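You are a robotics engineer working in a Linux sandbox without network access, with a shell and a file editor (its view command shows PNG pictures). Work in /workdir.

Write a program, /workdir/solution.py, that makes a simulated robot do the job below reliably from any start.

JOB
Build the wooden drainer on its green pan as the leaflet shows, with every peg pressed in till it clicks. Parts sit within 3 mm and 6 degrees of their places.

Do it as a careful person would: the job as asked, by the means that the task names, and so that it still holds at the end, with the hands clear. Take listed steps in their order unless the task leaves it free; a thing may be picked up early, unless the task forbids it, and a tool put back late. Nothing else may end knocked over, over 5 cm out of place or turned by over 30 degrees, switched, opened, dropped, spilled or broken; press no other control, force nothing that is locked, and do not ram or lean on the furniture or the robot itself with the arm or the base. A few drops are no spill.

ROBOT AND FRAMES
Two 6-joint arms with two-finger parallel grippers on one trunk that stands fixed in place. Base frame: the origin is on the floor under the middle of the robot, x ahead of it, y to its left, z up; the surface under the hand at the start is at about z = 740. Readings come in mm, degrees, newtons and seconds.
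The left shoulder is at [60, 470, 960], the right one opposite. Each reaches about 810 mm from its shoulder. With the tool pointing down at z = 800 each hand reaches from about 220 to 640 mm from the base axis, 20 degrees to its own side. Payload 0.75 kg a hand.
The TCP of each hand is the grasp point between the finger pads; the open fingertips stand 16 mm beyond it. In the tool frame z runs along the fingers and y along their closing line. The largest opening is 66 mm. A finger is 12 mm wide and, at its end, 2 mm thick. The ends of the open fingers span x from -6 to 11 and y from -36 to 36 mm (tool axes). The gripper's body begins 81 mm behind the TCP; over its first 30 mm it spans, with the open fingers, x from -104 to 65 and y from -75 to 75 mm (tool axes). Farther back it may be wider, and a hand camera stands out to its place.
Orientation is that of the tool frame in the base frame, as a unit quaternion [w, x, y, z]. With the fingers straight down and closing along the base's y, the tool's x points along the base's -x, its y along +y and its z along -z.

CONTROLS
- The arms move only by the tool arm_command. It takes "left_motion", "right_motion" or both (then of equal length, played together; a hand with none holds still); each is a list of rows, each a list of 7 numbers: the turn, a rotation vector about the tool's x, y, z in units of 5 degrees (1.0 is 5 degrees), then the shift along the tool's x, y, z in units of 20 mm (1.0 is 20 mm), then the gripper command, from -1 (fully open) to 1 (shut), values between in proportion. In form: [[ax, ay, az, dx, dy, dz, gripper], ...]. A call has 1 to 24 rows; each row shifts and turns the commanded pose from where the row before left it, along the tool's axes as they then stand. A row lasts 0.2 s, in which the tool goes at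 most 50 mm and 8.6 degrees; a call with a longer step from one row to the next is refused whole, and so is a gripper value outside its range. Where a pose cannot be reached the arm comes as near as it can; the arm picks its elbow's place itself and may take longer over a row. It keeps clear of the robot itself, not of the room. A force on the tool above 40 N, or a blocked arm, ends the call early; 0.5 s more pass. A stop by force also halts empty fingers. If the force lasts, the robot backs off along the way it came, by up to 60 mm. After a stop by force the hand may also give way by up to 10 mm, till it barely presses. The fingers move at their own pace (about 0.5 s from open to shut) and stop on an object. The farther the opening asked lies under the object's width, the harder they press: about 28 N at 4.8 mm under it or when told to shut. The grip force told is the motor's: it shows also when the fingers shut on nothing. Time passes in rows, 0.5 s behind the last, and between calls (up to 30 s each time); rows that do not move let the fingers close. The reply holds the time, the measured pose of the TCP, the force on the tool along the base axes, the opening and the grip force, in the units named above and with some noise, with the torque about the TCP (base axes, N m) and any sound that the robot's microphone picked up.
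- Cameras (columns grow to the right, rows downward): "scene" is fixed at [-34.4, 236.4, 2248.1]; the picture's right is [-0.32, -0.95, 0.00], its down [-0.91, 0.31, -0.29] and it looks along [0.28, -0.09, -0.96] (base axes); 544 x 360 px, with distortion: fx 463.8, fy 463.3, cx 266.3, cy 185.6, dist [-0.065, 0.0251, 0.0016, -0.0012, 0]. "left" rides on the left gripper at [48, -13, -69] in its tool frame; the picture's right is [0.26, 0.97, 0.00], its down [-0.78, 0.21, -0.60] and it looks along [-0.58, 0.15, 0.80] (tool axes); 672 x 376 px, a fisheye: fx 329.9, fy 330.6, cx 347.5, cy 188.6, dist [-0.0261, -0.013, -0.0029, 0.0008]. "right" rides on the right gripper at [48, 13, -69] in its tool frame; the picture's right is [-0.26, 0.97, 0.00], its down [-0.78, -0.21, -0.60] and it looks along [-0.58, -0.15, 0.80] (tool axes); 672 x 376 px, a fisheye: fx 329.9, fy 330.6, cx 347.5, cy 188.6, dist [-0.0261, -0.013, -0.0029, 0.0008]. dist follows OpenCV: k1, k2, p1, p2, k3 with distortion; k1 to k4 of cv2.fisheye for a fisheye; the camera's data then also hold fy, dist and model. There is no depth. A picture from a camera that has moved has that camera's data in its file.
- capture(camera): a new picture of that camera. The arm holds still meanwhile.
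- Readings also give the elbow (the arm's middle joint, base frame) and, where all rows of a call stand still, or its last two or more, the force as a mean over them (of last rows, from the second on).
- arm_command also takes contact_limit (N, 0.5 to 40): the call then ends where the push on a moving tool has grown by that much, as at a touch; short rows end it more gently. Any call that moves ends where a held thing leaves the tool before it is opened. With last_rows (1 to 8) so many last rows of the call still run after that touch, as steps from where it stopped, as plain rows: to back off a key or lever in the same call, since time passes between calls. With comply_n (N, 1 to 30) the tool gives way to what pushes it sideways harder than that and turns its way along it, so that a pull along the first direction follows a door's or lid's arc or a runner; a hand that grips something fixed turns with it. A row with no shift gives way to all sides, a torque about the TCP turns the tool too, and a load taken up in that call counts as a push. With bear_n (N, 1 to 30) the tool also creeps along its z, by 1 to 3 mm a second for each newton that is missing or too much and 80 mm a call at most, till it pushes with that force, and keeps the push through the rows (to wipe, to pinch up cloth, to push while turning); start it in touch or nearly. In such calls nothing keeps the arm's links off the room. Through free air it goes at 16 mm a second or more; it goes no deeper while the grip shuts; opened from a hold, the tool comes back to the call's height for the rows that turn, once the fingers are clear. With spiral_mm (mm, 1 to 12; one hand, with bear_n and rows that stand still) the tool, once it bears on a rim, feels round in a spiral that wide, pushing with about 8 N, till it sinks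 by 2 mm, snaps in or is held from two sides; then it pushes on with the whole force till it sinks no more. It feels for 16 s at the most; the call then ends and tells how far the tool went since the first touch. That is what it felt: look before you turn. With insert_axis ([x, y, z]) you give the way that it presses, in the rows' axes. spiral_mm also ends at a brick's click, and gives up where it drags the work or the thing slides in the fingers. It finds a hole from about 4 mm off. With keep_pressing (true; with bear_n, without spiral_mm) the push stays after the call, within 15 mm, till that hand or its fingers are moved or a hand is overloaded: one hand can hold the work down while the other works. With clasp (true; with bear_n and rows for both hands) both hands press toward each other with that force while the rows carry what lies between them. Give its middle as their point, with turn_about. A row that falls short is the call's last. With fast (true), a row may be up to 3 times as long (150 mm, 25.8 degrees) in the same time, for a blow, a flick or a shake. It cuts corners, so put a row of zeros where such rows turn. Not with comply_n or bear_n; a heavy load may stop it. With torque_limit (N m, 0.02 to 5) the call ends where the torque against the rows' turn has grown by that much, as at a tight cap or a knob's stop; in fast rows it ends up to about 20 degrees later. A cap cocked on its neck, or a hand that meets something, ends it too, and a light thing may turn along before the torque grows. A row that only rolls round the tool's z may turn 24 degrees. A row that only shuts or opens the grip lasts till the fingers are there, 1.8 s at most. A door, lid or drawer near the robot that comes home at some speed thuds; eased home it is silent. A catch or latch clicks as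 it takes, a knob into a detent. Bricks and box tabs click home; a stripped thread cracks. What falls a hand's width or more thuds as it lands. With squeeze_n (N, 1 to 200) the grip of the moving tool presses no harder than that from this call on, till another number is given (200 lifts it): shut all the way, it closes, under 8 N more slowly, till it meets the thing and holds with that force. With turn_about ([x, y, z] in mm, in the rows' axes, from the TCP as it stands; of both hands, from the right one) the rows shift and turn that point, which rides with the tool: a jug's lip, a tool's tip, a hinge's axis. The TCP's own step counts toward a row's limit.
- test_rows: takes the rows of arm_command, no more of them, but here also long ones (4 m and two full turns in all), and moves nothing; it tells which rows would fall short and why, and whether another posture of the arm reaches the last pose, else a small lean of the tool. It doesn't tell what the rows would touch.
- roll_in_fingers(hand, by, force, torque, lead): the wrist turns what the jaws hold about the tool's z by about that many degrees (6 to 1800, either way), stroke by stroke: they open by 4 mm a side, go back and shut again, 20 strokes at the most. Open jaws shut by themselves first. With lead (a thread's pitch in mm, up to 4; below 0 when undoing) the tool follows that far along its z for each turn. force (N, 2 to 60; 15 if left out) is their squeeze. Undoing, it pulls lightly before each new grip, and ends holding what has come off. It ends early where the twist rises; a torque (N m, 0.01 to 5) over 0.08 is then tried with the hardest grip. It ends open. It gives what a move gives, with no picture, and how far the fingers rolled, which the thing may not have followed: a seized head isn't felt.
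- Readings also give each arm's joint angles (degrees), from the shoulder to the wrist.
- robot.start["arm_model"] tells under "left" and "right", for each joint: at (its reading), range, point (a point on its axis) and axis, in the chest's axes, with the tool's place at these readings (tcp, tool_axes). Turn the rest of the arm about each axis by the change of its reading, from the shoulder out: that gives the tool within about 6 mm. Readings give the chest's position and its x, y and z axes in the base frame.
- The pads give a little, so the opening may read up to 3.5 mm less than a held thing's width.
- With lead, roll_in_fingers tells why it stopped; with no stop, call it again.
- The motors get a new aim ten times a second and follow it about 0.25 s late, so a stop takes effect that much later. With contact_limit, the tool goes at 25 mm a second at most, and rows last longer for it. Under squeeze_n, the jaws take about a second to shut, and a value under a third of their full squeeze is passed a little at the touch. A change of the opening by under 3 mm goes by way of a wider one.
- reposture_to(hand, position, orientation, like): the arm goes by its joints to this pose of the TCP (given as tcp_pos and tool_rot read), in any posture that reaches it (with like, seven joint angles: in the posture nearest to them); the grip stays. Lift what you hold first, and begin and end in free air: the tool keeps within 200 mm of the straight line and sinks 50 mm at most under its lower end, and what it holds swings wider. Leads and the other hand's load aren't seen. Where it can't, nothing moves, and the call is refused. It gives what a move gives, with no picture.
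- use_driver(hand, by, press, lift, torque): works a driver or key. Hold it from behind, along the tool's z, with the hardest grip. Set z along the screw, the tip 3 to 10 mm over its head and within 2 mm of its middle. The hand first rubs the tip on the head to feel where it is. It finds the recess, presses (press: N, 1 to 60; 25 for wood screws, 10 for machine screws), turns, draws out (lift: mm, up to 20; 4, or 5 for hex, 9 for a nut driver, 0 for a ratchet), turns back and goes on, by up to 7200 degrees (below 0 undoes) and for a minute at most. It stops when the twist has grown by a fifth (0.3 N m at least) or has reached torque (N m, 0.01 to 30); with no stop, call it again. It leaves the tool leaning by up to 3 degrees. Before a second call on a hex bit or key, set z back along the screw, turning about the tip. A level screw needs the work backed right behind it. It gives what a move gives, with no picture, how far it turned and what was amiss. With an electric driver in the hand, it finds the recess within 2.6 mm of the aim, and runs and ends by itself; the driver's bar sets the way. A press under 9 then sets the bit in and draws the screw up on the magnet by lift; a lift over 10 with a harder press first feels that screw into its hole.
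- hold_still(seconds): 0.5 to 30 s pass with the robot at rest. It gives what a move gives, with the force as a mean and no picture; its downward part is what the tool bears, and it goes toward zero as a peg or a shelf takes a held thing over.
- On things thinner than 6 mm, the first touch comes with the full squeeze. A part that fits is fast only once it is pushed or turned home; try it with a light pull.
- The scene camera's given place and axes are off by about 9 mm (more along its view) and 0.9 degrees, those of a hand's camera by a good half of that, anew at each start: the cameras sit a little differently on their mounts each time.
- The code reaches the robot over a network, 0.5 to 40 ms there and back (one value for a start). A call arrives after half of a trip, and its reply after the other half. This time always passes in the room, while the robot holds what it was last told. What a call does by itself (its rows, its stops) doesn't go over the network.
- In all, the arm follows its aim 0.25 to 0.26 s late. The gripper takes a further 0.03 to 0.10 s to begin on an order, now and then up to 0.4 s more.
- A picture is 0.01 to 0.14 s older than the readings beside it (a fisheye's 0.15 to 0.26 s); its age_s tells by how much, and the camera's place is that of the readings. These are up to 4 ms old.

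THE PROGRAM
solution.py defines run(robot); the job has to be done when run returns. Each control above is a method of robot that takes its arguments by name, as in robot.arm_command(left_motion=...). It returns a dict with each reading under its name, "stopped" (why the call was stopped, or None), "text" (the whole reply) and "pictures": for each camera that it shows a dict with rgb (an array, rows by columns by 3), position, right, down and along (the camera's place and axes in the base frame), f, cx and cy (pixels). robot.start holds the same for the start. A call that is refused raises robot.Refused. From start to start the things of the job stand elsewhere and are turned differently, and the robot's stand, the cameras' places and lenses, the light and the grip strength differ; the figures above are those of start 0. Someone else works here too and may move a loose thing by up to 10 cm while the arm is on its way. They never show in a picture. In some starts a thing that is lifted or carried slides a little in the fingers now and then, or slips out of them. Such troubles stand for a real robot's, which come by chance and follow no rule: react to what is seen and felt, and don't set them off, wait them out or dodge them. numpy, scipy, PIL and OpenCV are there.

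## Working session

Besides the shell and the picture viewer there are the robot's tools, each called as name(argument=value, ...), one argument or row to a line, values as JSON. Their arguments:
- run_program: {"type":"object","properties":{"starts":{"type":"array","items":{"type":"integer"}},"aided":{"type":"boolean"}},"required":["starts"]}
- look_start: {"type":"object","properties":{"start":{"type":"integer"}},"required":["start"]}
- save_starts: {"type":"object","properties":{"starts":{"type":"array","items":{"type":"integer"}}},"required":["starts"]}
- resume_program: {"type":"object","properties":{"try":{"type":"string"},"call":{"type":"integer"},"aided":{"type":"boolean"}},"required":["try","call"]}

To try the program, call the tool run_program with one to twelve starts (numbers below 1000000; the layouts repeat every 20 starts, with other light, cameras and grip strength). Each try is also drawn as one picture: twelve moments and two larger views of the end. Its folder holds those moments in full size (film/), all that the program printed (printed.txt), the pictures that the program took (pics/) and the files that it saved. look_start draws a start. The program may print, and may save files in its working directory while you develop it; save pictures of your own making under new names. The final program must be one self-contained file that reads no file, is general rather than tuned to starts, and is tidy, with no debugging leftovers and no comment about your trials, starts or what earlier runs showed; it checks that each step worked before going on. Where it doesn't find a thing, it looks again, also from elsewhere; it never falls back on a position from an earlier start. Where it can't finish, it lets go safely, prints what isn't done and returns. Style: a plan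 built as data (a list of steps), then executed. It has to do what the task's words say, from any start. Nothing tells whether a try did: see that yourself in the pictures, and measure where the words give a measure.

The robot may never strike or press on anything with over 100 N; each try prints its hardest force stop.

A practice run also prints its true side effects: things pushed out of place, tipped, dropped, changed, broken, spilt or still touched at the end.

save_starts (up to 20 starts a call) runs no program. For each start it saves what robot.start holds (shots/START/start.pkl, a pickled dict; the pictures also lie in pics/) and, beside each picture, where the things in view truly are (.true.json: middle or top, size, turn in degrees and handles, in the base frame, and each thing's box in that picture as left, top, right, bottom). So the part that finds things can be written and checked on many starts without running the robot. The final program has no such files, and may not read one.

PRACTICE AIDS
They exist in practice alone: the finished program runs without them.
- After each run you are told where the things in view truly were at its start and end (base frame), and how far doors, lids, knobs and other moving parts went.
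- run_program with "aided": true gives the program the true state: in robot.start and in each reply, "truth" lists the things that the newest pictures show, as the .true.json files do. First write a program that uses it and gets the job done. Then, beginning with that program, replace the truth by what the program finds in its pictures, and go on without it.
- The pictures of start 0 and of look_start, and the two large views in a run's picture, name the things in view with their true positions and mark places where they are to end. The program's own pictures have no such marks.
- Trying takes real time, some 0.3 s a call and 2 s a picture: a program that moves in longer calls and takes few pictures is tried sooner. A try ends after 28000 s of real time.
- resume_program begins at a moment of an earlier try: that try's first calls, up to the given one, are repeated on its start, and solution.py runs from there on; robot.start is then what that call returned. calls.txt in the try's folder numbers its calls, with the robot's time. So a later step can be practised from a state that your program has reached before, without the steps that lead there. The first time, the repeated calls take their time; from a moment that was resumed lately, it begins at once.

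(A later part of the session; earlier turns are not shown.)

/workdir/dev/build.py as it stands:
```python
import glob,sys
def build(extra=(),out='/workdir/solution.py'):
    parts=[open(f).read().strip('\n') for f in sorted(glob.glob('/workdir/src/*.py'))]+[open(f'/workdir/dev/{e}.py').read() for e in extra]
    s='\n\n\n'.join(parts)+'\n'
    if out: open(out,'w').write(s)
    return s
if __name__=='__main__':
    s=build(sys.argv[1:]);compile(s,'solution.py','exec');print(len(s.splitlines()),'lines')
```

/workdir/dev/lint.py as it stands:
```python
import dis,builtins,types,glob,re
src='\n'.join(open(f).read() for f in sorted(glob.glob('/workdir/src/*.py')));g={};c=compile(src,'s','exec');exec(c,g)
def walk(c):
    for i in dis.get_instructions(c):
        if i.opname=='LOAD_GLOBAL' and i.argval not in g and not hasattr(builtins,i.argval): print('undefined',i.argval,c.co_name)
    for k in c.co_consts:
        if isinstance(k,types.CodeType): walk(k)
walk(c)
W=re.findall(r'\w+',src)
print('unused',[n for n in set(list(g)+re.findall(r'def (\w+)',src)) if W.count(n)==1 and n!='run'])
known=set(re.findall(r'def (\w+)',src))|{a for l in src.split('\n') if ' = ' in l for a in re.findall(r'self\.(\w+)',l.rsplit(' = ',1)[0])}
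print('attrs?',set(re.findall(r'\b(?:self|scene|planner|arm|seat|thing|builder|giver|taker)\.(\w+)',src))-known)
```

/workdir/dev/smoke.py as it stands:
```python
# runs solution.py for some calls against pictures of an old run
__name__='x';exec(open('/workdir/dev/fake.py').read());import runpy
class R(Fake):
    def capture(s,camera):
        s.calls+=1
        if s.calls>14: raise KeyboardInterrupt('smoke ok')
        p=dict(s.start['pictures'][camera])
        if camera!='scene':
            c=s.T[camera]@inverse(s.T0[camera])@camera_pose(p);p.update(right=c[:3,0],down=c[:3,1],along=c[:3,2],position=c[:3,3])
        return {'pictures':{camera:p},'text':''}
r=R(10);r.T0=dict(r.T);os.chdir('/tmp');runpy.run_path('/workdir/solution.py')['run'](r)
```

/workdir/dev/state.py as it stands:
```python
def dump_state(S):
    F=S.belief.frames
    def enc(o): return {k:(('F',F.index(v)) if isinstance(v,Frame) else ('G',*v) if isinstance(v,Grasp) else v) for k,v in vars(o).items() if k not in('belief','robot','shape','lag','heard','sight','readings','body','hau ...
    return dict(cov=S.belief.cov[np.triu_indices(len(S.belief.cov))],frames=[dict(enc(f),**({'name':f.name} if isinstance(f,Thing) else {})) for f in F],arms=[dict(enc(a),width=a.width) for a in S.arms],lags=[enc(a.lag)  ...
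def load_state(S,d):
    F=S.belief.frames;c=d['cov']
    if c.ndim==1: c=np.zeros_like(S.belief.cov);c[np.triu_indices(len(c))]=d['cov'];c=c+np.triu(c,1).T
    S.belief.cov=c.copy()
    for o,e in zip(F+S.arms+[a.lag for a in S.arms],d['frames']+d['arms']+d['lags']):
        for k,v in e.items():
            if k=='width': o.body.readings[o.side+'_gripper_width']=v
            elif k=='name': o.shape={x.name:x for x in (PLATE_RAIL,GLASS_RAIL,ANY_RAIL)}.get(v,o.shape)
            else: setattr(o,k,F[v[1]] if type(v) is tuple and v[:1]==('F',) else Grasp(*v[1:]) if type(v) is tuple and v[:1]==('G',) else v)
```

```bash
cd /workdir && cat src/j_looking.py src/l_plan.py
```

```text
# ---------------------------------------------------------------- moving and looking

PARKED = pose(DOWN, (150, 0, 80))


class Scout:
    """Moves the arms through free air and finds the things with their cameras."""

    def __init__(self, scene, planner):
        self.scene, self.planner = scene, planner

    def travel(self, arm, joints):
        path = self.planner.route(arm, joints)
        if path is None:
            raise Trouble(f"the {arm.side} arm finds no free way")
        arm.follow(path)

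    def park(self, arm):
        """Takes the arm out of the way, after the other one if that bars it."""
        joints = joints_for(PARKED)
        if abs(arm.joints - joints).max() > 5:
            if self.planner.route(arm, joints) is None:
                self.travel(self.scene.other(arm), joints)
            self.travel(arm, joints)

    def go(self, arm, joints, opening=None):
        """Moves the arm there, after the other one has made way unless it holds something."""
        if not self.scene.other(arm).load:
            self.park(self.scene.other(arm))
        if opening is not None:
            arm.opening = opening
        self.travel(arm, joints.clip(JOINT_LOW, JOINT_HIGH))

    def face(self, point, distance, arms=None, tried=None, slant=0):
        """Turns the hand that has it easiest to the point, along another ray than the tried ones; gives its arm."""
        tried = [] if tried is None else tried
        points = point + np.vstack([rz(np.arange(0, 360, 30))[:, :, 0] * distance * share for share in (0.09, 0.24, 0.4)])
        offers = [(*self.planner.vantage(arm, points, distance, slant, tried), arm) for arm in arms or self.scene.arms]
        _, joints, ray, arm = min(offers, key=lambda offer: offer[0])
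        if joints is None:
            return None
        tried.append(ray)
        self.go(arm, joints, None if arm.load else OPEN)
        return arm

    def look_at(self, point, distance=290, arms=None, tried=None):
        arm = self.face(point, distance, arms, tried)
        return arm and self.scene.capture(arm)

    def hints(self, things):
        """Places worth a look: where the things were, where the overhead camera has them, then all the table."""
        def known():
            return [thing.world()[:3, 3] for thing in things if thing.world()[:3, 3].any()]

        yield from known()
        for arm in self.scene.arms:
            self.park(arm)
        view, (low, high) = self.scene.capture(), self.scene.table
        for _ in range(2):
            for kind, fit in list(self.scene.sightings(view, [thing for thing in things if not thing.found], low, high))[:len(things) + 1]:
                if any(thing.shape is kind.shape and not thing.found for thing in things):
                    yield (view.eye.world() @ fit.placed)[:3, 3]
        middle = np.mean(known() or [self.scene.stand.local[:3, 3]], 0)
        spots = itertools.product(np.arange(low[0] + 100, high[0], 200), np.arange(low[1] + 100, high[1], 200), [TABLE])
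        yield from sorted(map(np.array, spots), key=lambda spot: norm(spot - middle))

    def find(self, things):
        """Finds the things. Unless all turn up none counts as found, since one may have been taken for another."""
        things = [thing for thing in things if not thing.found]
        if not things:
            return
        for spot in self.hints(things):
            tried = []
            for _ in range(2):
                missing = [thing for thing in things if not thing.found]
                view = self.look_at(np.r_[spot[:2], TABLE + 30], tried=tried)
                if view:
                    self.scene.detect(view, missing, *np.clip([spot[:2] - 130, spot[:2] + 130], *self.scene.table))
                if sum(self.confirm(thing, tried[-1:]) for thing in missing if thing.found):
                    break
            if all(thing.found for thing in things):
                return
        names = ", ".join(thing.name for thing in things if not thing.found)
        self.scene.lose(*things)
        raise Trouble(f"not found: {names}")

    def confirm(self, thing, tried):
        """Tells whether a thing just found shows from a second side as well; if not, it is lost again."""
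        enough = CERTAIN + (0.07 if thing.shape.tint is WOOD else -0.05)
        for _ in range(3):
            view = self.look_at(thing.world()[:3, 3], 270, tried=tried)
            if view and self.scene.measure([view], thing, False)[0].max(initial=0) > enough:
                return True
        self.scene.lose(thing)
        return False

    def plate_likeness(self, rail):
        """From 0 for a glass rail to 1 for a plate rail; a half if its holes show from no side."""
        tried = []
        for _ in range(4):
            view = self.look_at(rail.world()[:3, 3], 250, tried=tried)
            if view and self.scene.track([view], rail, slack=SHOVED):
                likeness = self.scene.extra_holes(view, rail)
                if likeness is not None:
                    return likeness
        return 0.5

    def sort_rails(self):
        """Tells the glass rail from the plate rails by the holes that it lacks."""
        rails = self.scene.rails
        self.find(rails)
        likenesses = [self.plate_likeness(rail) for rail in rails]
        least, second = sorted(likenesses)[:2]
        if second - least < 0.15:
            self.scene.lose(*rails)
            raise Trouble("the rails all look alike")
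        for rail, likeness in zip(rails, likenesses):
            rail.shape = GLASS_RAIL if likeness == least else PLATE_RAIL

    def study(self, arm, thing, views):
        """Sees the thing from several sides, which also shows where the arm truly is."""
        tried = []
        for _ in range(views + 3):
            view = self.look_at(thing.world()[:3, 3] + 30 * EZ, 270, [arm], tried)
            views -= bool(view and self.scene.track([view], thing))
            if not views:
                return
        self.scene.lose(thing)
        raise Trouble(f"the {arm.side} hand does not see the {thing.name}")

    def locate(self, thing, arms):
        """Finds the stand or the pan, and has each of the hands take its bearings from it."""
        self.find([thing])
        for arm in arms:
            self.study(arm, thing, 2 + (arm is self.scene.left))
# ---------------------------------------------------------------- the job

Step = namedtuple("Step", "title action arguments", defaults=((),))
ATTEMPTS = 12
EASY_REACH = 590.0


class Builder(Worker):
    """Carries out the steps of the plan, and takes each up again after a trouble."""

    def __init__(self, robot):
        scene = Scene(robot)
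        super().__init__(scene, Planner(scene))
        self.seats, self.pan_place = leaflet_seats(scene.pan), None

    def draw_pan(self):
        """Draws the pan nearer, as far as there is room, till its back rail's place is within easy reach."""
        self.find([self.scene.pan])
        if self.pan_place is None:
            self.pan_place = self.planner.near_wall()[:3, 3]
        pulls = np.arange(0, self.planner.room_to_draw() + 1, 5)
        back = max(apply(self.scene.pan.world(), [(RAILS_X, y, 0) for y in (-RAIL_PITCH, RAIL_PITCH)]), key=lambda point: point[0])
        places = back - np.outer(pulls, self.planner.near_wall()[:3, 0])
        reach = np.min([norm((places - shoulder)[:, :2]) for shoulder in SHOULDERS.values()], 0)
        pull = pulls[reach > EASY_REACH].max(initial=0)
        if pull > 25:
            self.slide_pan(-pull)

    def restore_pan(self):
        self.find([self.scene.pan])
        for _ in range(3):
            way_back = apply(inverse(self.planner.near_wall()), self.pan_place)[0]
            if way_back < 25:
                return
            self.slide_pan(way_back - 5)
        raise Trouble("the pan is not back in its place")

    def choose(self, seat):
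        """Of the loose parts that suit the seat, the one that is easiest to get there or lies in the pan's way."""
        loose = [thing for thing in self.scene.things if thing.shape is seat.shape and all(other.thing is not thing for other in self.seats)]
        if seat.shape.round or len(loose) == 1:
            return loose[0]

        def cost(thing):
            way = self.planner.best_way(thing, seat.pose(), ENTRY[thing.shape] + HOVER)
            return way.cost + norm((thing.world() - self.planner.near_wall())[:3, 3]) / 50 if way else np.inf

        return min(loose, key=cost)

    def fit(self, seat):
        seat.thing = seat.thing or self.choose(seat)
        for _ in range(8):
            if not seat.filled:
                self.advance(seat)
        if not seat.filled:
            raise Trouble(f"the {seat.name} does not sit in its place")
        if seat.shape.round and not seat.clicked:
            print(f"The {seat.name} is pressed all the way in, but no click was heard.")

    def advance(self, seat):
        """Takes the next action that brings the seat's thing into it."""
        thing, holder = seat.thing, self.scene.holder(seat.thing)
        for each in (self.scene.pan, self.scene.stand, thing):
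            self.find([each])
        if not holder and (seat.clicked or (seat.holds() and not thing.shape.round)):
            self.check(seat, [])
        elif not holder and seat.holds(ENTRY[thing.shape] - 4) and thing.shape in PRESSED and not thing.maybe_reversed:
            self.press(seat)
        else:
            self.carry(thing, holder, seat)

    def carry(self, thing, holder, seat):
        way = self.planner.best_way(thing, seat.pose(), ENTRY[thing.shape] + HOVER)
        if not way:
            if thing.parent is None and self.planner.setbacks % 3 == 1:
                self.scene.lose(thing)
            raise Trouble(f"no way is found to take the {thing.name} to its place")
        if not holder:
            self.pick(thing, way.start)
        elif way.meetings:
            self.hand_over(holder, way.meetings[0])
        else:
            self.place(holder, seat, way.place)

    def review(self):
        """Looks over the finished drainer from several sides, till each part has been seen in its seat."""
        unseen, tried = self.seats, []
        for _ in range(5):
            view = self.look_at(self.scene.pan.world()[:3, 3] + 50 * EZ, 280, tried=tried)
            if view and self.scene.track([view], self.scene.pan, slack=6 * NUDGED):
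                unseen = [seat for seat in unseen if not (self.scene.track([view], seat.thing, True) and seat.holds())]
            if not unseen:
                return
        raise Trouble("not seen in place: " + ", ".join(seat.name for seat in unseen))

    def clear_hands(self):
        for arm in self.scene.arms:
            if arm.load:
                self.set_down(arm)
        for arm in self.scene.arms:
            self.park(arm)

    def recover(self):
        """Notes what has slipped out, leaves a peg in its hole and draws the hands back.

        A load that keeps giving trouble is put down, to be taken up afresh; not so the divider, which cannot stand.
        """
        for arm in self.scene.arms:
            if arm.slipped():
                thing, arm.load = arm.load, None
                thing.put(None, thing.world(), ANYHOW)
                thing.fallen = True
                self.scene.lose(thing)
        for arm, seat in itertools.product(self.scene.arms, self.seats):
            if arm.load and arm.load is seat.thing and seat.shape.round and seat.holds(HOLE_DEPTH - 5):
                self.listen(seat)
                self.release(arm, seat.parent.thing)
        for arm in sorted(self.scene.arms, key=lambda arm: arm.load is not None):
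            arm.rest(None if arm.load else min(OPEN, max(arm.opening, arm.width + 10 * (arm.opening < arm.width + 1))))
            path = self.planner.way_out(arm)
            if path is not None:
                arm.follow(path, 0.25, NO_FORCE)
            if arm.load and arm.load.shape is not DIVIDER and self.planner.setbacks == ATTEMPTS // 2:
                self.set_down(arm)

    def carry_out(self, step):
        """Tells whether the step got done."""
        for self.planner.setbacks in range(ATTEMPTS):
            try:
                if self.planner.setbacks:
                    self.recover()
                step.action(*step.arguments)
                return True
            except (Trouble, self.scene.body.robot.Refused, np.linalg.LinAlgError, ArithmeticError) as trouble:
                print(f"{step.title}: {trouble}")
        return False


def leaflet_seats(pan):
    """The seats of all parts, in the leaflet's order."""
    base = Seat("pan", PAN)
    base.thing = pan
    bearers = [Seat(f"bearer {k}", BEARER, base, pose(rz(90), (x, 0, PAN_FLOOR + BEARER.half[2]))) for k, x in enumerate(BEARERS_X, 1)]
    middle = Seat("middle rail", PLATE_RAIL, base, at(RAILS_X, 0, RAILS_Z), bearers)
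    glass = Seat("glass rail", GLASS_RAIL, base, at(RAILS_X, RAIL_PITCH, RAILS_Z), bearers + [middle])
    front = Seat("front rail", PLATE_RAIL, base, at(RAILS_X, -RAIL_PITCH, RAILS_Z), bearers + [middle])
    pegs = [Seat(f"peg {k} of the {rail.name}", shape, rail, at(x, 0, rail.shape.half[2] - HOLE_DEPTH + shape.half[2]))
            for rail, shape in ((glass, TALL_PEG), (middle, SHORT_PEG), (front, SHORT_PEG)) for k, x in enumerate(rail.shape.holes, 1)]
    pot = Seat("pot", POT, base, pose(rz(90), (POT_X, 0, PAN_FLOOR + POT.half[2])))
    return bearers + [middle, glass, front] + pegs + [pot, Seat("divider", DIVIDER, pot, pose(rz(90), (0, 0, DIVIDER_Z)))]


def make_plan(builder):
    scene = builder.scene
    plan = [Step("find the peg stand", builder.locate, (scene.stand, [scene.right])),
            Step("find the pan", builder.find, ([scene.pan],)),
            Step("mark out the table", scene.furnish),
            Step("measure the pan", builder.locate, (scene.pan, scene.arms)),
            Step("find the pot", builder.find, ([scene.pot],)),
            Step("find the bearers and rails", builder.find, (scene.rails + scene.bearers,)),
            Step("tell the rails apart", builder.sort_rails)]
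    for seat in builder.seats:
        if seat.shape in (BEARER, PLATE_RAIL, GLASS_RAIL):
            plan.append(Step(f"have the pan within reach for the {seat.name}", builder.draw_pan))
        plan.append(Step(f"fit the {seat.name}", builder.fit, (seat,)))
    return plan + [Step("have the pan in its place", builder.restore_pan), Step("check the drainer", builder.review)]


def run(robot):
    builder = Builder(robot)
    plan = make_plan(builder)
    while plan and builder.carry_out(plan[0]):
        plan.pop(0)
    closing = [Step("free the hands", builder.recover)] * bool(plan) + [Step("move the hands clear", builder.clear_hands)]
    plan += [step for step in closing if not builder.carry_out(step)]
    print("Not done: " + "; ".join(step.title for step in plan) if plan else "The drainer is built.")
```

```bash
cd /workdir && cat src/k_handling.py
```

```text
# ---------------------------------------------------------------- handling

# How far a thing may move in the fingers (tool axes), a hand under load, and a thing on its support.
GRIPPED = np.array([1.0, 3.0, 1.0, 1.5, 0.6, 2.0])
SETTLED = np.array([0.15, 0.5, 0.15, 0.2, 0.1, 0.3])
SLID = np.array([2.0, 12.0, 2.0, 5.0, 0.6, 7.0])
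FLEXED = np.array([0.15, 0.15, 0.15, 0.4, 0.4, 0.4])
NUDGED = np.array([0.05, 0.05, 0.4, 1.0, 1.0, 0.1])
SEATED = np.array([1.0, 0.2, 0.7, 1.5, 1.5, 0.3])
HOVER = 24.0
LIGHT_PUSH, SLIDING_PUSH, FIRM_PUSHES, FINGERTIP_PUSH = 3.0, 6.0, (9.0, 12.0, 15.0), 24.0
STAGES = {BEARER: (0,), PLATE_RAIL: (12, 2), GLASS_RAIL: (12, 2), SHORT_PEG: (8,), TALL_PEG: (8,), POT: (0,), DIVIDER: (73, 55, 30)}


class Seat:
    """The place of a part on its parent's. A rail's guides are the bearers, and then a rail that already ties them."""

    def __init__(self, name, shape, parent=None, local=np.eye(4), guides=()):
        self.name, self.shape, self.parent, self.local, self.guides = name, shape, parent, local, guides
        self.thing, self.clicked, self.presses = None, False, 0

    @property
    def filled(self):
        return self.thing is not None and self.thing.seated

    @property
    def narrow(self):
        return bool(self.guides) or self.shape is DIVIDER

    @property
    def supports(self):
        return [seat.thing for seat in self.guides or [self.parent]]

    def pose(self, height=0.0):
        where = self.parent.thing.world() @ self.local
        if self.guides:
            notches = np.array([apply(bearer.world(), (self.local[1, 3], 0, 7)) for bearer in self.supports[:2]])
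            for tie in self.supports[2:]:
                astray = apply(inverse(tie.world()), notches)[:, 1] - self.local[1, 3]
                notches -= np.outer(astray - astray.clip(-1, 1) / 2, tie.world()[:3, 1])
            where = pose(swing(where[:3, 0], notches[1] - notches[0]) @ where[:3, :3], notches.mean(0))
        return where @ at(0, 0, height)

    def miss(self):
        """The step from the seat to its thing, taken at the underside."""
        foot = at(0, 0, -self.shape.half[2])
        return step_of(inverse(self.pose() @ foot) @ self.thing.world() @ foot)

    def gaps(self):
        """How far the worse end of the thing is beside the seat, and how far above it."""
        miss, lever = self.miss(), RAD * 0.75 * self.shape.half[0]
        return norm(miss[3:5]) + abs(miss[2]) * lever * (not self.shape.round), miss[5] + abs(miss[1]) * lever

    def holds(self, height=2.8):
        """Whether the thing stands in the seat, at most that far above it."""
        beside, above = self.gaps()
        return beside < (2.8 if self.shape.round else 4.8) and above < height and norm(self.miss()[:2]) < 5

    def tool_pose(self, arm, height):
        """The tool's pose that has the thing's underside so high over the seat, and as true as the arm can hold it."""
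        foot, lean = at(0, 0, -self.shape.half[2]), self.miss() * (1, 1, 1, 0, 0, 0)
        tools = self.pose(height) @ foot @ stepped(np.outer((0, 0.3, 0.6, 1), lean)) @ inverse(self.thing.local @ foot)
        return tools[np.minimum(joint_room(arm.solve(tools)), 0).argmax()]

    def close(self):
        """From now on the thing is known to sit here."""
        self.thing.seated = True
        self.thing.belief.fuse(self.parent.thing, self.thing, self.local, np.diag(SEATED ** -2), np.zeros(6), np.zeros((6, 6)))

    def forget_supports(self):
        """Drops what was measured of the supports, but for that they sit in their own seats."""
        for seat in self.guides or [self.parent]:
            if seat.parent:
                seat.thing.put(seat.parent.thing, seat.local, SEATED)


class Worker(Scout):
    """Picks things up, passes them from hand to hand and fits them, all by sight."""

    def watch(self, arms, things):
        """Follows the things, after what they stand on, in a picture of each hand.

        Like Scene.track, it tells whether the last one is there.
        """
        scene = self.scene
        for arm in filter(None, map(scene.holder, things)):
            arm.check_load()
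            arm.load.doubt(SETTLED)
        views = [scene.capture(arm) for arm in arms]
        grounds = [ground for ground in (scene.pan, scene.stand) if any(thing.rides_on(ground) for thing in things)]
        for ground in grounds:
            ground.seen = scene.track(views, ground, slack=6 * NUDGED)
            if ground.seen is False:
                scene.lose(ground)
                raise Trouble(f"the {ground.name} is not where it was")
        for thing in things:
            if thing not in grounds:
                thing.seen = scene.track(views, thing, True, None if thing.seated else SLID if scene.holder(thing) else SHOVED)
        return things[-1].seen

    def listen(self, seat):
        """Tells whether the seat's peg has clicked."""
        seat.clicked |= self.scene.body.heard_click and seat.shape.round
        return seat.clicked

    def close_in(self, arm, thing, grasp, way, opening):
        """Brings the fingers round the thing, coming against that way."""
        def target(gap):
            return shifted(thing.world() @ inverse(grasp.hold), gap * way)

        self.go(arm, arm.solve(target(STAND_OFF)), OPEN)
        for gap in (26, 0):
            seen = self.watch([arm], [thing])
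            if seen is False or (gap and not seen):
                if not self.scene.holder(thing):
                    self.scene.lose(thing)
                raise Trouble(f"the {thing.name} is not where it was")
            arm.opening = opening
            arm.follow(arm.line_to(target(gap)), 0.5)
        self.watch([arm], [thing])
        if norm((target(0) - arm.tool.world())[:3, 3]) > 1.8:
            arm.follow(arm.line_to(target(0)), 0.5)

    def seize(self, arm, thing, grasp, way, opening):
        self.close_in(arm, thing, grasp, way, opening)
        hold = inverse(arm.tool.world()) @ thing.world()
        arm.grip(SHUT)
        if not max(0.2 * grasp.width, grasp.width - 4.5) < arm.width < grasp.width + 2:
            thing.doubt(SLID / 2 if self.scene.holder(thing) else SHOVED)
            raise Trouble(f"the {thing.name} is not gripped")
        offset = step_of(at(*-PINCH) @ hold @ inverse(grasp.hold) @ at(*PINCH)) * (0, 1, 0, 1, 0, 1)
        hold = at(*PINCH) @ stepped(offset) @ at(*-PINCH) @ grasp.hold
        thing.put(arm.tool, hold, GRIPPED, inverse(hold) @ at(*PINCH))
        arm.load, arm.grasp, arm.gripped = thing, grasp, arm.width

    def pick(self, thing, option):
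        arm, grasp = option.arm, option.grasp
        thing.relabel(option.turned)
        thing.haunts = [(thing.parent, thing.local)] if thing.parent else []
        boxes = self.planner.obstacles([thing])
        openings = np.minimum(OPEN, grasp.width + np.array([24, 18, 13, 9, 6]))
        widest = next((opening for opening in openings if self.planner.room_at(arm, option.joints, opening, boxes) > 2), openings[-1])
        self.seize(arm, thing, grasp, EZ, widest)
        arm.shift(35 * EZ)
        self.watch([arm], [thing])

    def hand_over(self, giver, meeting):
        thing, taker = giver.load, self.scene.other(giver)
        self.go(giver, meeting.giver_joints)
        thing.doubt(GRIPPED)
        self.watch([giver], [thing])
        giver.tool.doubt(2 * FLEXED)
        thing.relabel(meeting.turned)
        way = -(thing.world() @ inverse(meeting.grasp.hold))[:3, 2]
        self.seize(taker, thing, meeting.grasp, way, min(OPEN, meeting.grasp.width + 14))
        giver.load = None
        giver.grip(min(OPEN, giver.grasp.width + 12))
        giver.shift(-STAND_OFF * giver.tool.world()[:3, 2], 0.4)
        self.watch([giver, taker], [thing])

    def spot_for(self, arm, seat, tried):
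        """Brings the other hand's camera to where it sees the load meet its seat; gives the hands that watch."""
        thing, other = arm.load, self.scene.other(arm)
        half, entry = thing.shape.half, ENTRY[thing.shape]
        points = apply(seat.pose(entry), lattice(-half - (8, 8, 0), (half[0] + 8, half[1] + 8, 14 - half[2]), max(14, half[0] / 4)))
        postures = arm.solve(np.array([seat.pose(height) for height in (0, entry + HOVER + 20)]) @ inverse(thing.local))
        busy = [each for joints in postures for each in hand_and_arm(arm, joints)]
        edge_on = [unit(side * seat.pose()[:3, 0] - EZ) for side in (-1.2, 1.2) if thing.shape is DIVIDER]
        _, joints, ray = self.planner.vantage(other, points, 150 + half[0] / 2, 50, tried + edge_on, busy)
        if joints is None:
            return [arm]
        tried.append(ray)
        self.go(other, joints, OPEN)
        return [other, arm]

    @staticmethod
    def lower(arm, seat, height, push=None):
        arm.follow(arm.line_to(seat.tool_pose(arm, height)), 0.25, None if push is None else -push * EZ)

    def aim(self, eyes, seat, height):
        """Brings the load to that height right over its seat."""
        arm, leeway = eyes[-1], 0.5 if seat.narrow else 0.8
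        for tries, extra in enumerate((10, 4, 1.5, 1, 0.5, 0, 0, 0, None)):
            if self.watch(eyes, seat.supports + [arm.load]) is False:
                raise Trouble(f"the {arm.load.name} is not seen in the hand")
            if all(thing.seen is False for thing in seat.supports):
                raise Trouble(f"the {seat.supports[0].name} is not seen in its place")
            beside, above = seat.gaps()
            if extra is None or (above < height + 5 and beside < leeway + 0.06 * tries):
                return
            self.lower(arm, seat, height + extra)

    def feel(self, eyes, seat):
        """Sees where the load and its supports have got to in touch; gives its height over the seat."""
        arm = eyes[-1]
        self.scene.pan.doubt(NUDGED)
        for thing in seat.supports:
            thing.doubt(NUDGED / 2)
        arm.tool.doubt(FLEXED)
        arm.load.doubt(2 * SETTLED)
        self.watch(eyes, seat.supports + [arm.load])
        return seat.gaps()[1]

    @staticmethod
    def wiggle(arm, seat, height, radius):
        """Rubs the load round in a widening and closing spiral; a rail swings about an end that has sunk in."""
        angles = np.linspace(0, 720, 49)
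        ring = rz(angles)[:, :, 0] * radius * np.sin(angles * RAD / 4)[:, None]
        sunk_end = np.clip(seat.miss()[1] / 1.5, -1, 1) * bool(seat.guides)
        moves = pose(rz(-sunk_end * ring[:, 1] / np.ptp(BEARERS_X) / RAD), ring * (1, 1 - abs(sunk_end) / 2, 0))
        tools = seat.pose() @ moves @ inverse(seat.pose()) @ seat.tool_pose(arm, height)
        arm.follow(arm.solve(tools), radius / 70, -LIGHT_PUSH / 2 * EZ)

    @staticmethod
    def sway(arm, seat, height, radius, lead):
        """Lifts the divider off, moves it by the lead and lets it slowly down again while it swings across its slot."""
        along = np.linspace(0, 1, 65)
        across = radius * np.sin(16 * np.pi * along) * np.minimum(1, 4 - 4 * along)
        offsets = (lead + np.outer(across, EY) + np.outer(8 - 8 * along, EZ)) @ seat.pose()[:3, :3].T
        arm.follow(arm.solve(shifted(seat.tool_pose(arm, height), offsets)), radius / 80, NO_FORCE)

    def sink(self, eyes, seat, height):
        """Lowers the load to that height, with a wiggle where it stands on an edge; tells whether it got there."""
        arm, lead = eyes[-1], np.zeros(3)
        self.lower(arm, seat, height - 1.5, LIGHT_PUSH if height < 5 else 0.0)
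        for radius in (2, 3.5, 2.5, None) if seat.narrow else (2, 3.5, None):
            if self.listen(seat):
                return True
            reached = self.feel(eyes, seat)
            astray = abs(seat.miss()[3:5]).max() > 4.6
            if reached < height + 3 or astray or radius is None:
                return reached < height + 3 and not astray
            deeper = max(height, reached - 4) - 1
            if seat.shape is DIVIDER:
                lead -= seat.miss()[3:] * (0.6, 0.6, 0)
                self.sway(arm, seat, deeper, radius, lead)
            else:
                self.wiggle(arm, seat, deeper, radius)

    @staticmethod
    def release(arm, parent=None):
        thing, arm.load = arm.load, None
        thing.put(parent, inverse(parent.world()) @ thing.world() if parent else thing.world(), np.ones(6))
        arm.rest(min(OPEN, arm.grasp.width + 10))
        arm.shift(30 * EZ)
        arm.grip(OPEN)

    def push_home(self, eyes, seat, tried):
        """Pushes the peg till it clicks; tells whether it has, or is seen from a second side to be well in."""
        arm = eyes[-1]
        for push in FIRM_PUSHES:
            if not self.listen(seat):
                self.lower(arm, seat, 0, push)
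            if self.listen(seat):
                return True
            height = self.feel(eyes, seat)
            if height < -2:
                break
            self.wiggle(arm, seat, max(0, height - 2), 2)
        arm.rest()
        eyes[:] = self.spot_for(arm, seat, tried)
        arm.load.doubt(SLID / 3)
        self.feel(eyes, seat)
        return self.listen(seat) or seat.holds(HOLE_DEPTH - 5)

    def place(self, arm, seat, option):
        thing, entry, tried = arm.load, ENTRY[seat.shape], []
        thing.relabel(inverse(option.turned))
        thing.haunts = [(seat.parent.thing, seat.local)]
        self.go(arm, arm.solve(seat.pose(entry + HOVER) @ inverse(thing.local)))
        self.scene.body.heard_click = False
        for _ in range(3):
            thing.doubt(GRIPPED / 2)
            eyes = self.spot_for(arm, seat, tried)
            self.aim(eyes, seat, entry + 2.5)
            sunk = all(self.sink(eyes, seat, max(height, arm.grasp.drop)) for height in STAGES[seat.shape])
            if sunk and (not seat.shape.round or self.push_home(eyes, seat, tried)):
                break
            arm.rest()
            arm.shift((entry + 12 - seat.gaps()[1]) * EZ, 0.15)
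            seat.forget_supports()
        else:
            raise Trouble(f"the {thing.name} does not go in")
        if thing.maybe_reversed and not seat.clicked:
            arm.shift((entry + 12) * EZ, 0.15)
            thing.maybe_reversed = False
            thing.relabel(pose(rx(180)))
            raise Trouble(f"the {thing.name} does not click this way up")
        if arm.grasp.drop:
            self.let_slide(eyes, seat)
        else:
            self.release(arm, seat.parent.thing)
        self.check(seat, eyes)

    def let_slide(self, eyes, seat):
        """Takes the divider as far down its slot as the fingers can follow, and lets it slide the rest."""
        arm, thing = eyes[-1], seat.thing
        self.lower(arm, seat, arm.grasp.drop - 1.5, LIGHT_PUSH)
        self.feel(eyes, seat)
        self.release(arm, seat.parent.thing)
        thing.haunts.append((thing.parent, thing.local))
        thing.local = thing.local @ at(0, 0, -seat.miss()[5])

    def press(self, seat):
        """Presses the thing down into its seat with the fingertips."""
        thing = seat.thing
        options = [option for arm in self.scene.arms for option in self.planner.options(thing, thing.world(), arm, presses(thing.shape), 35, True)]
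        if not options:
            raise Trouble(f"no hand gets at the top of the {thing.name}")
        _, arm, grasp, turned, _ = min(options, key=lambda option: option.cost)
        grasp, self.scene.body.heard_click = grasp._replace(hold=grasp.hold @ inverse(turned)), False
        self.close_in(arm, thing, grasp, EZ, grasp.width)
        force = FINGERTIP_PUSH if thing.shape.round else FIRM_PUSHES[0]
        arm.follow(arm.line_to(shifted(arm.tool.world(), -(seat.gaps()[1] + PRESS_GAP) * EZ)), 0.1, -force * EZ)
        seat.presses += 1
        self.listen(seat)
        arm.rest()
        arm.shift(30 * EZ)
        arm.grip(OPEN)
        thing.put(seat.parent.thing, seat.local, SHOVED / 3)
        self.check(seat, [arm])

    def check(self, seat, eyes):
        """Sees whether the thing sits in its seat, from as many sides as it takes.

        A peg must have clicked, or else go no deeper in three hard presses.
        """
        thing, tried, votes = seat.thing, [], []
        if self.listen(seat):
            thing.put(seat.parent.thing, seat.local, SNUG)
            seat.close()
            return
        for _ in range(5):
            seen = self.watch(eyes, seat.supports + [thing])
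            votes.append(0 if seen is None else 1 if seen and seat.holds() else -1)
            if not -2 < sum(votes) < 1:
                break
            eyes = list(filter(None, [self.face(thing.world()[:3, 3], 200, tried=tried, slant=35)]))
        if sum(votes) > 0 and (not seat.shape.round or seat.presses > 2):
            seat.close()
        elif not seen:
            thing.fallen = True
            self.scene.lose(thing)

    def set_down(self, arm):
        thing, tool = arm.load, self.planner.free_spot(arm)
        self.go(arm, arm.solve(shifted(tool, STAND_OFF * EZ)))
        arm.follow(arm.line_to(tool), 0.25, -LIGHT_PUSH * EZ)
        self.release(arm)
        if not self.watch([arm], [thing]):
            self.scene.lose(thing)

    def slide_pan(self, distance):
        """Pushes the pan that far away from the robot, or draws it nearer with the fingertips on its floor."""
        way, drawing = np.sign(distance), distance < 0
        idle = way * WALL_GAP / (1 + drawing)
        pan, (arm, touch) = self.scene.pan, self.planner.shove(distance + idle)
        self.go(arm, arm.solve(self.planner.near_wall() @ at(0, 0, STAND_OFF) @ touch), OPEN)
        for height in (18, 0):
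            if not self.watch([arm], [pan]):
                raise Trouble("the pan's wall is not seen")
            arm.follow(arm.line_to(self.planner.near_wall() @ at(0, 0, height) @ touch), 0.3)
        wall = self.planner.near_wall()
        for stroke in (0, distance + idle):
            force = drawing * SLIDING_PUSH * (0.6 * np.sign(stroke) * wall[:3, 0] - EZ)
            arm.follow(arm.line_to(wall @ at(stroke, 0, -1.5 * drawing) @ touch), 0.12, force)
        stroke = (inverse(wall) @ arm.tool.world() - touch)[0, 3]
        pan.local = shifted(pan.local, way * max(0, way * (stroke - idle)) * wall[:3, 0])
        pan.doubt(6 * NUDGED)
        arm.rest()
        arm.shift(40 * EZ - 6 * way * wall[:3, 0])
        self.study(arm, pan, 2)
```

```bash
cd /workdir && export OMP_NUM_THREADS=1 OPENBLAS_NUM_THREADS=1 && python dev/build.py && python dev/lint.py; python dev/smoke.py 2>&1 | tail -3; grep -n "open(\|pickle\|truth\|debug\|log(" solution.py | head; wc solution.py
```

```text
2369 lines
unused []
attrs? {'arm'}
    if s.calls>14: raise KeyboardInterrupt('smoke ok')
                   ^^^^^^^^^^^^^^^^^^^^^^^^^^^^^^^^^^^
KeyboardInterrupt: smoke ok
276:# Tints are ranges of log(red / blue) and of log(red * blue / green ** 2).
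984:        tint = np.median(np.log(self.view.colours(uv[None])[0].clip(0) + 3) @ [[1, 1], [0, -2], [-1, 1]], 0)
  2369  13962 114806 solution.py
```

```bash
cd /workdir && cp solution.py bak/solution_037.py
```

```text
(no output)
```

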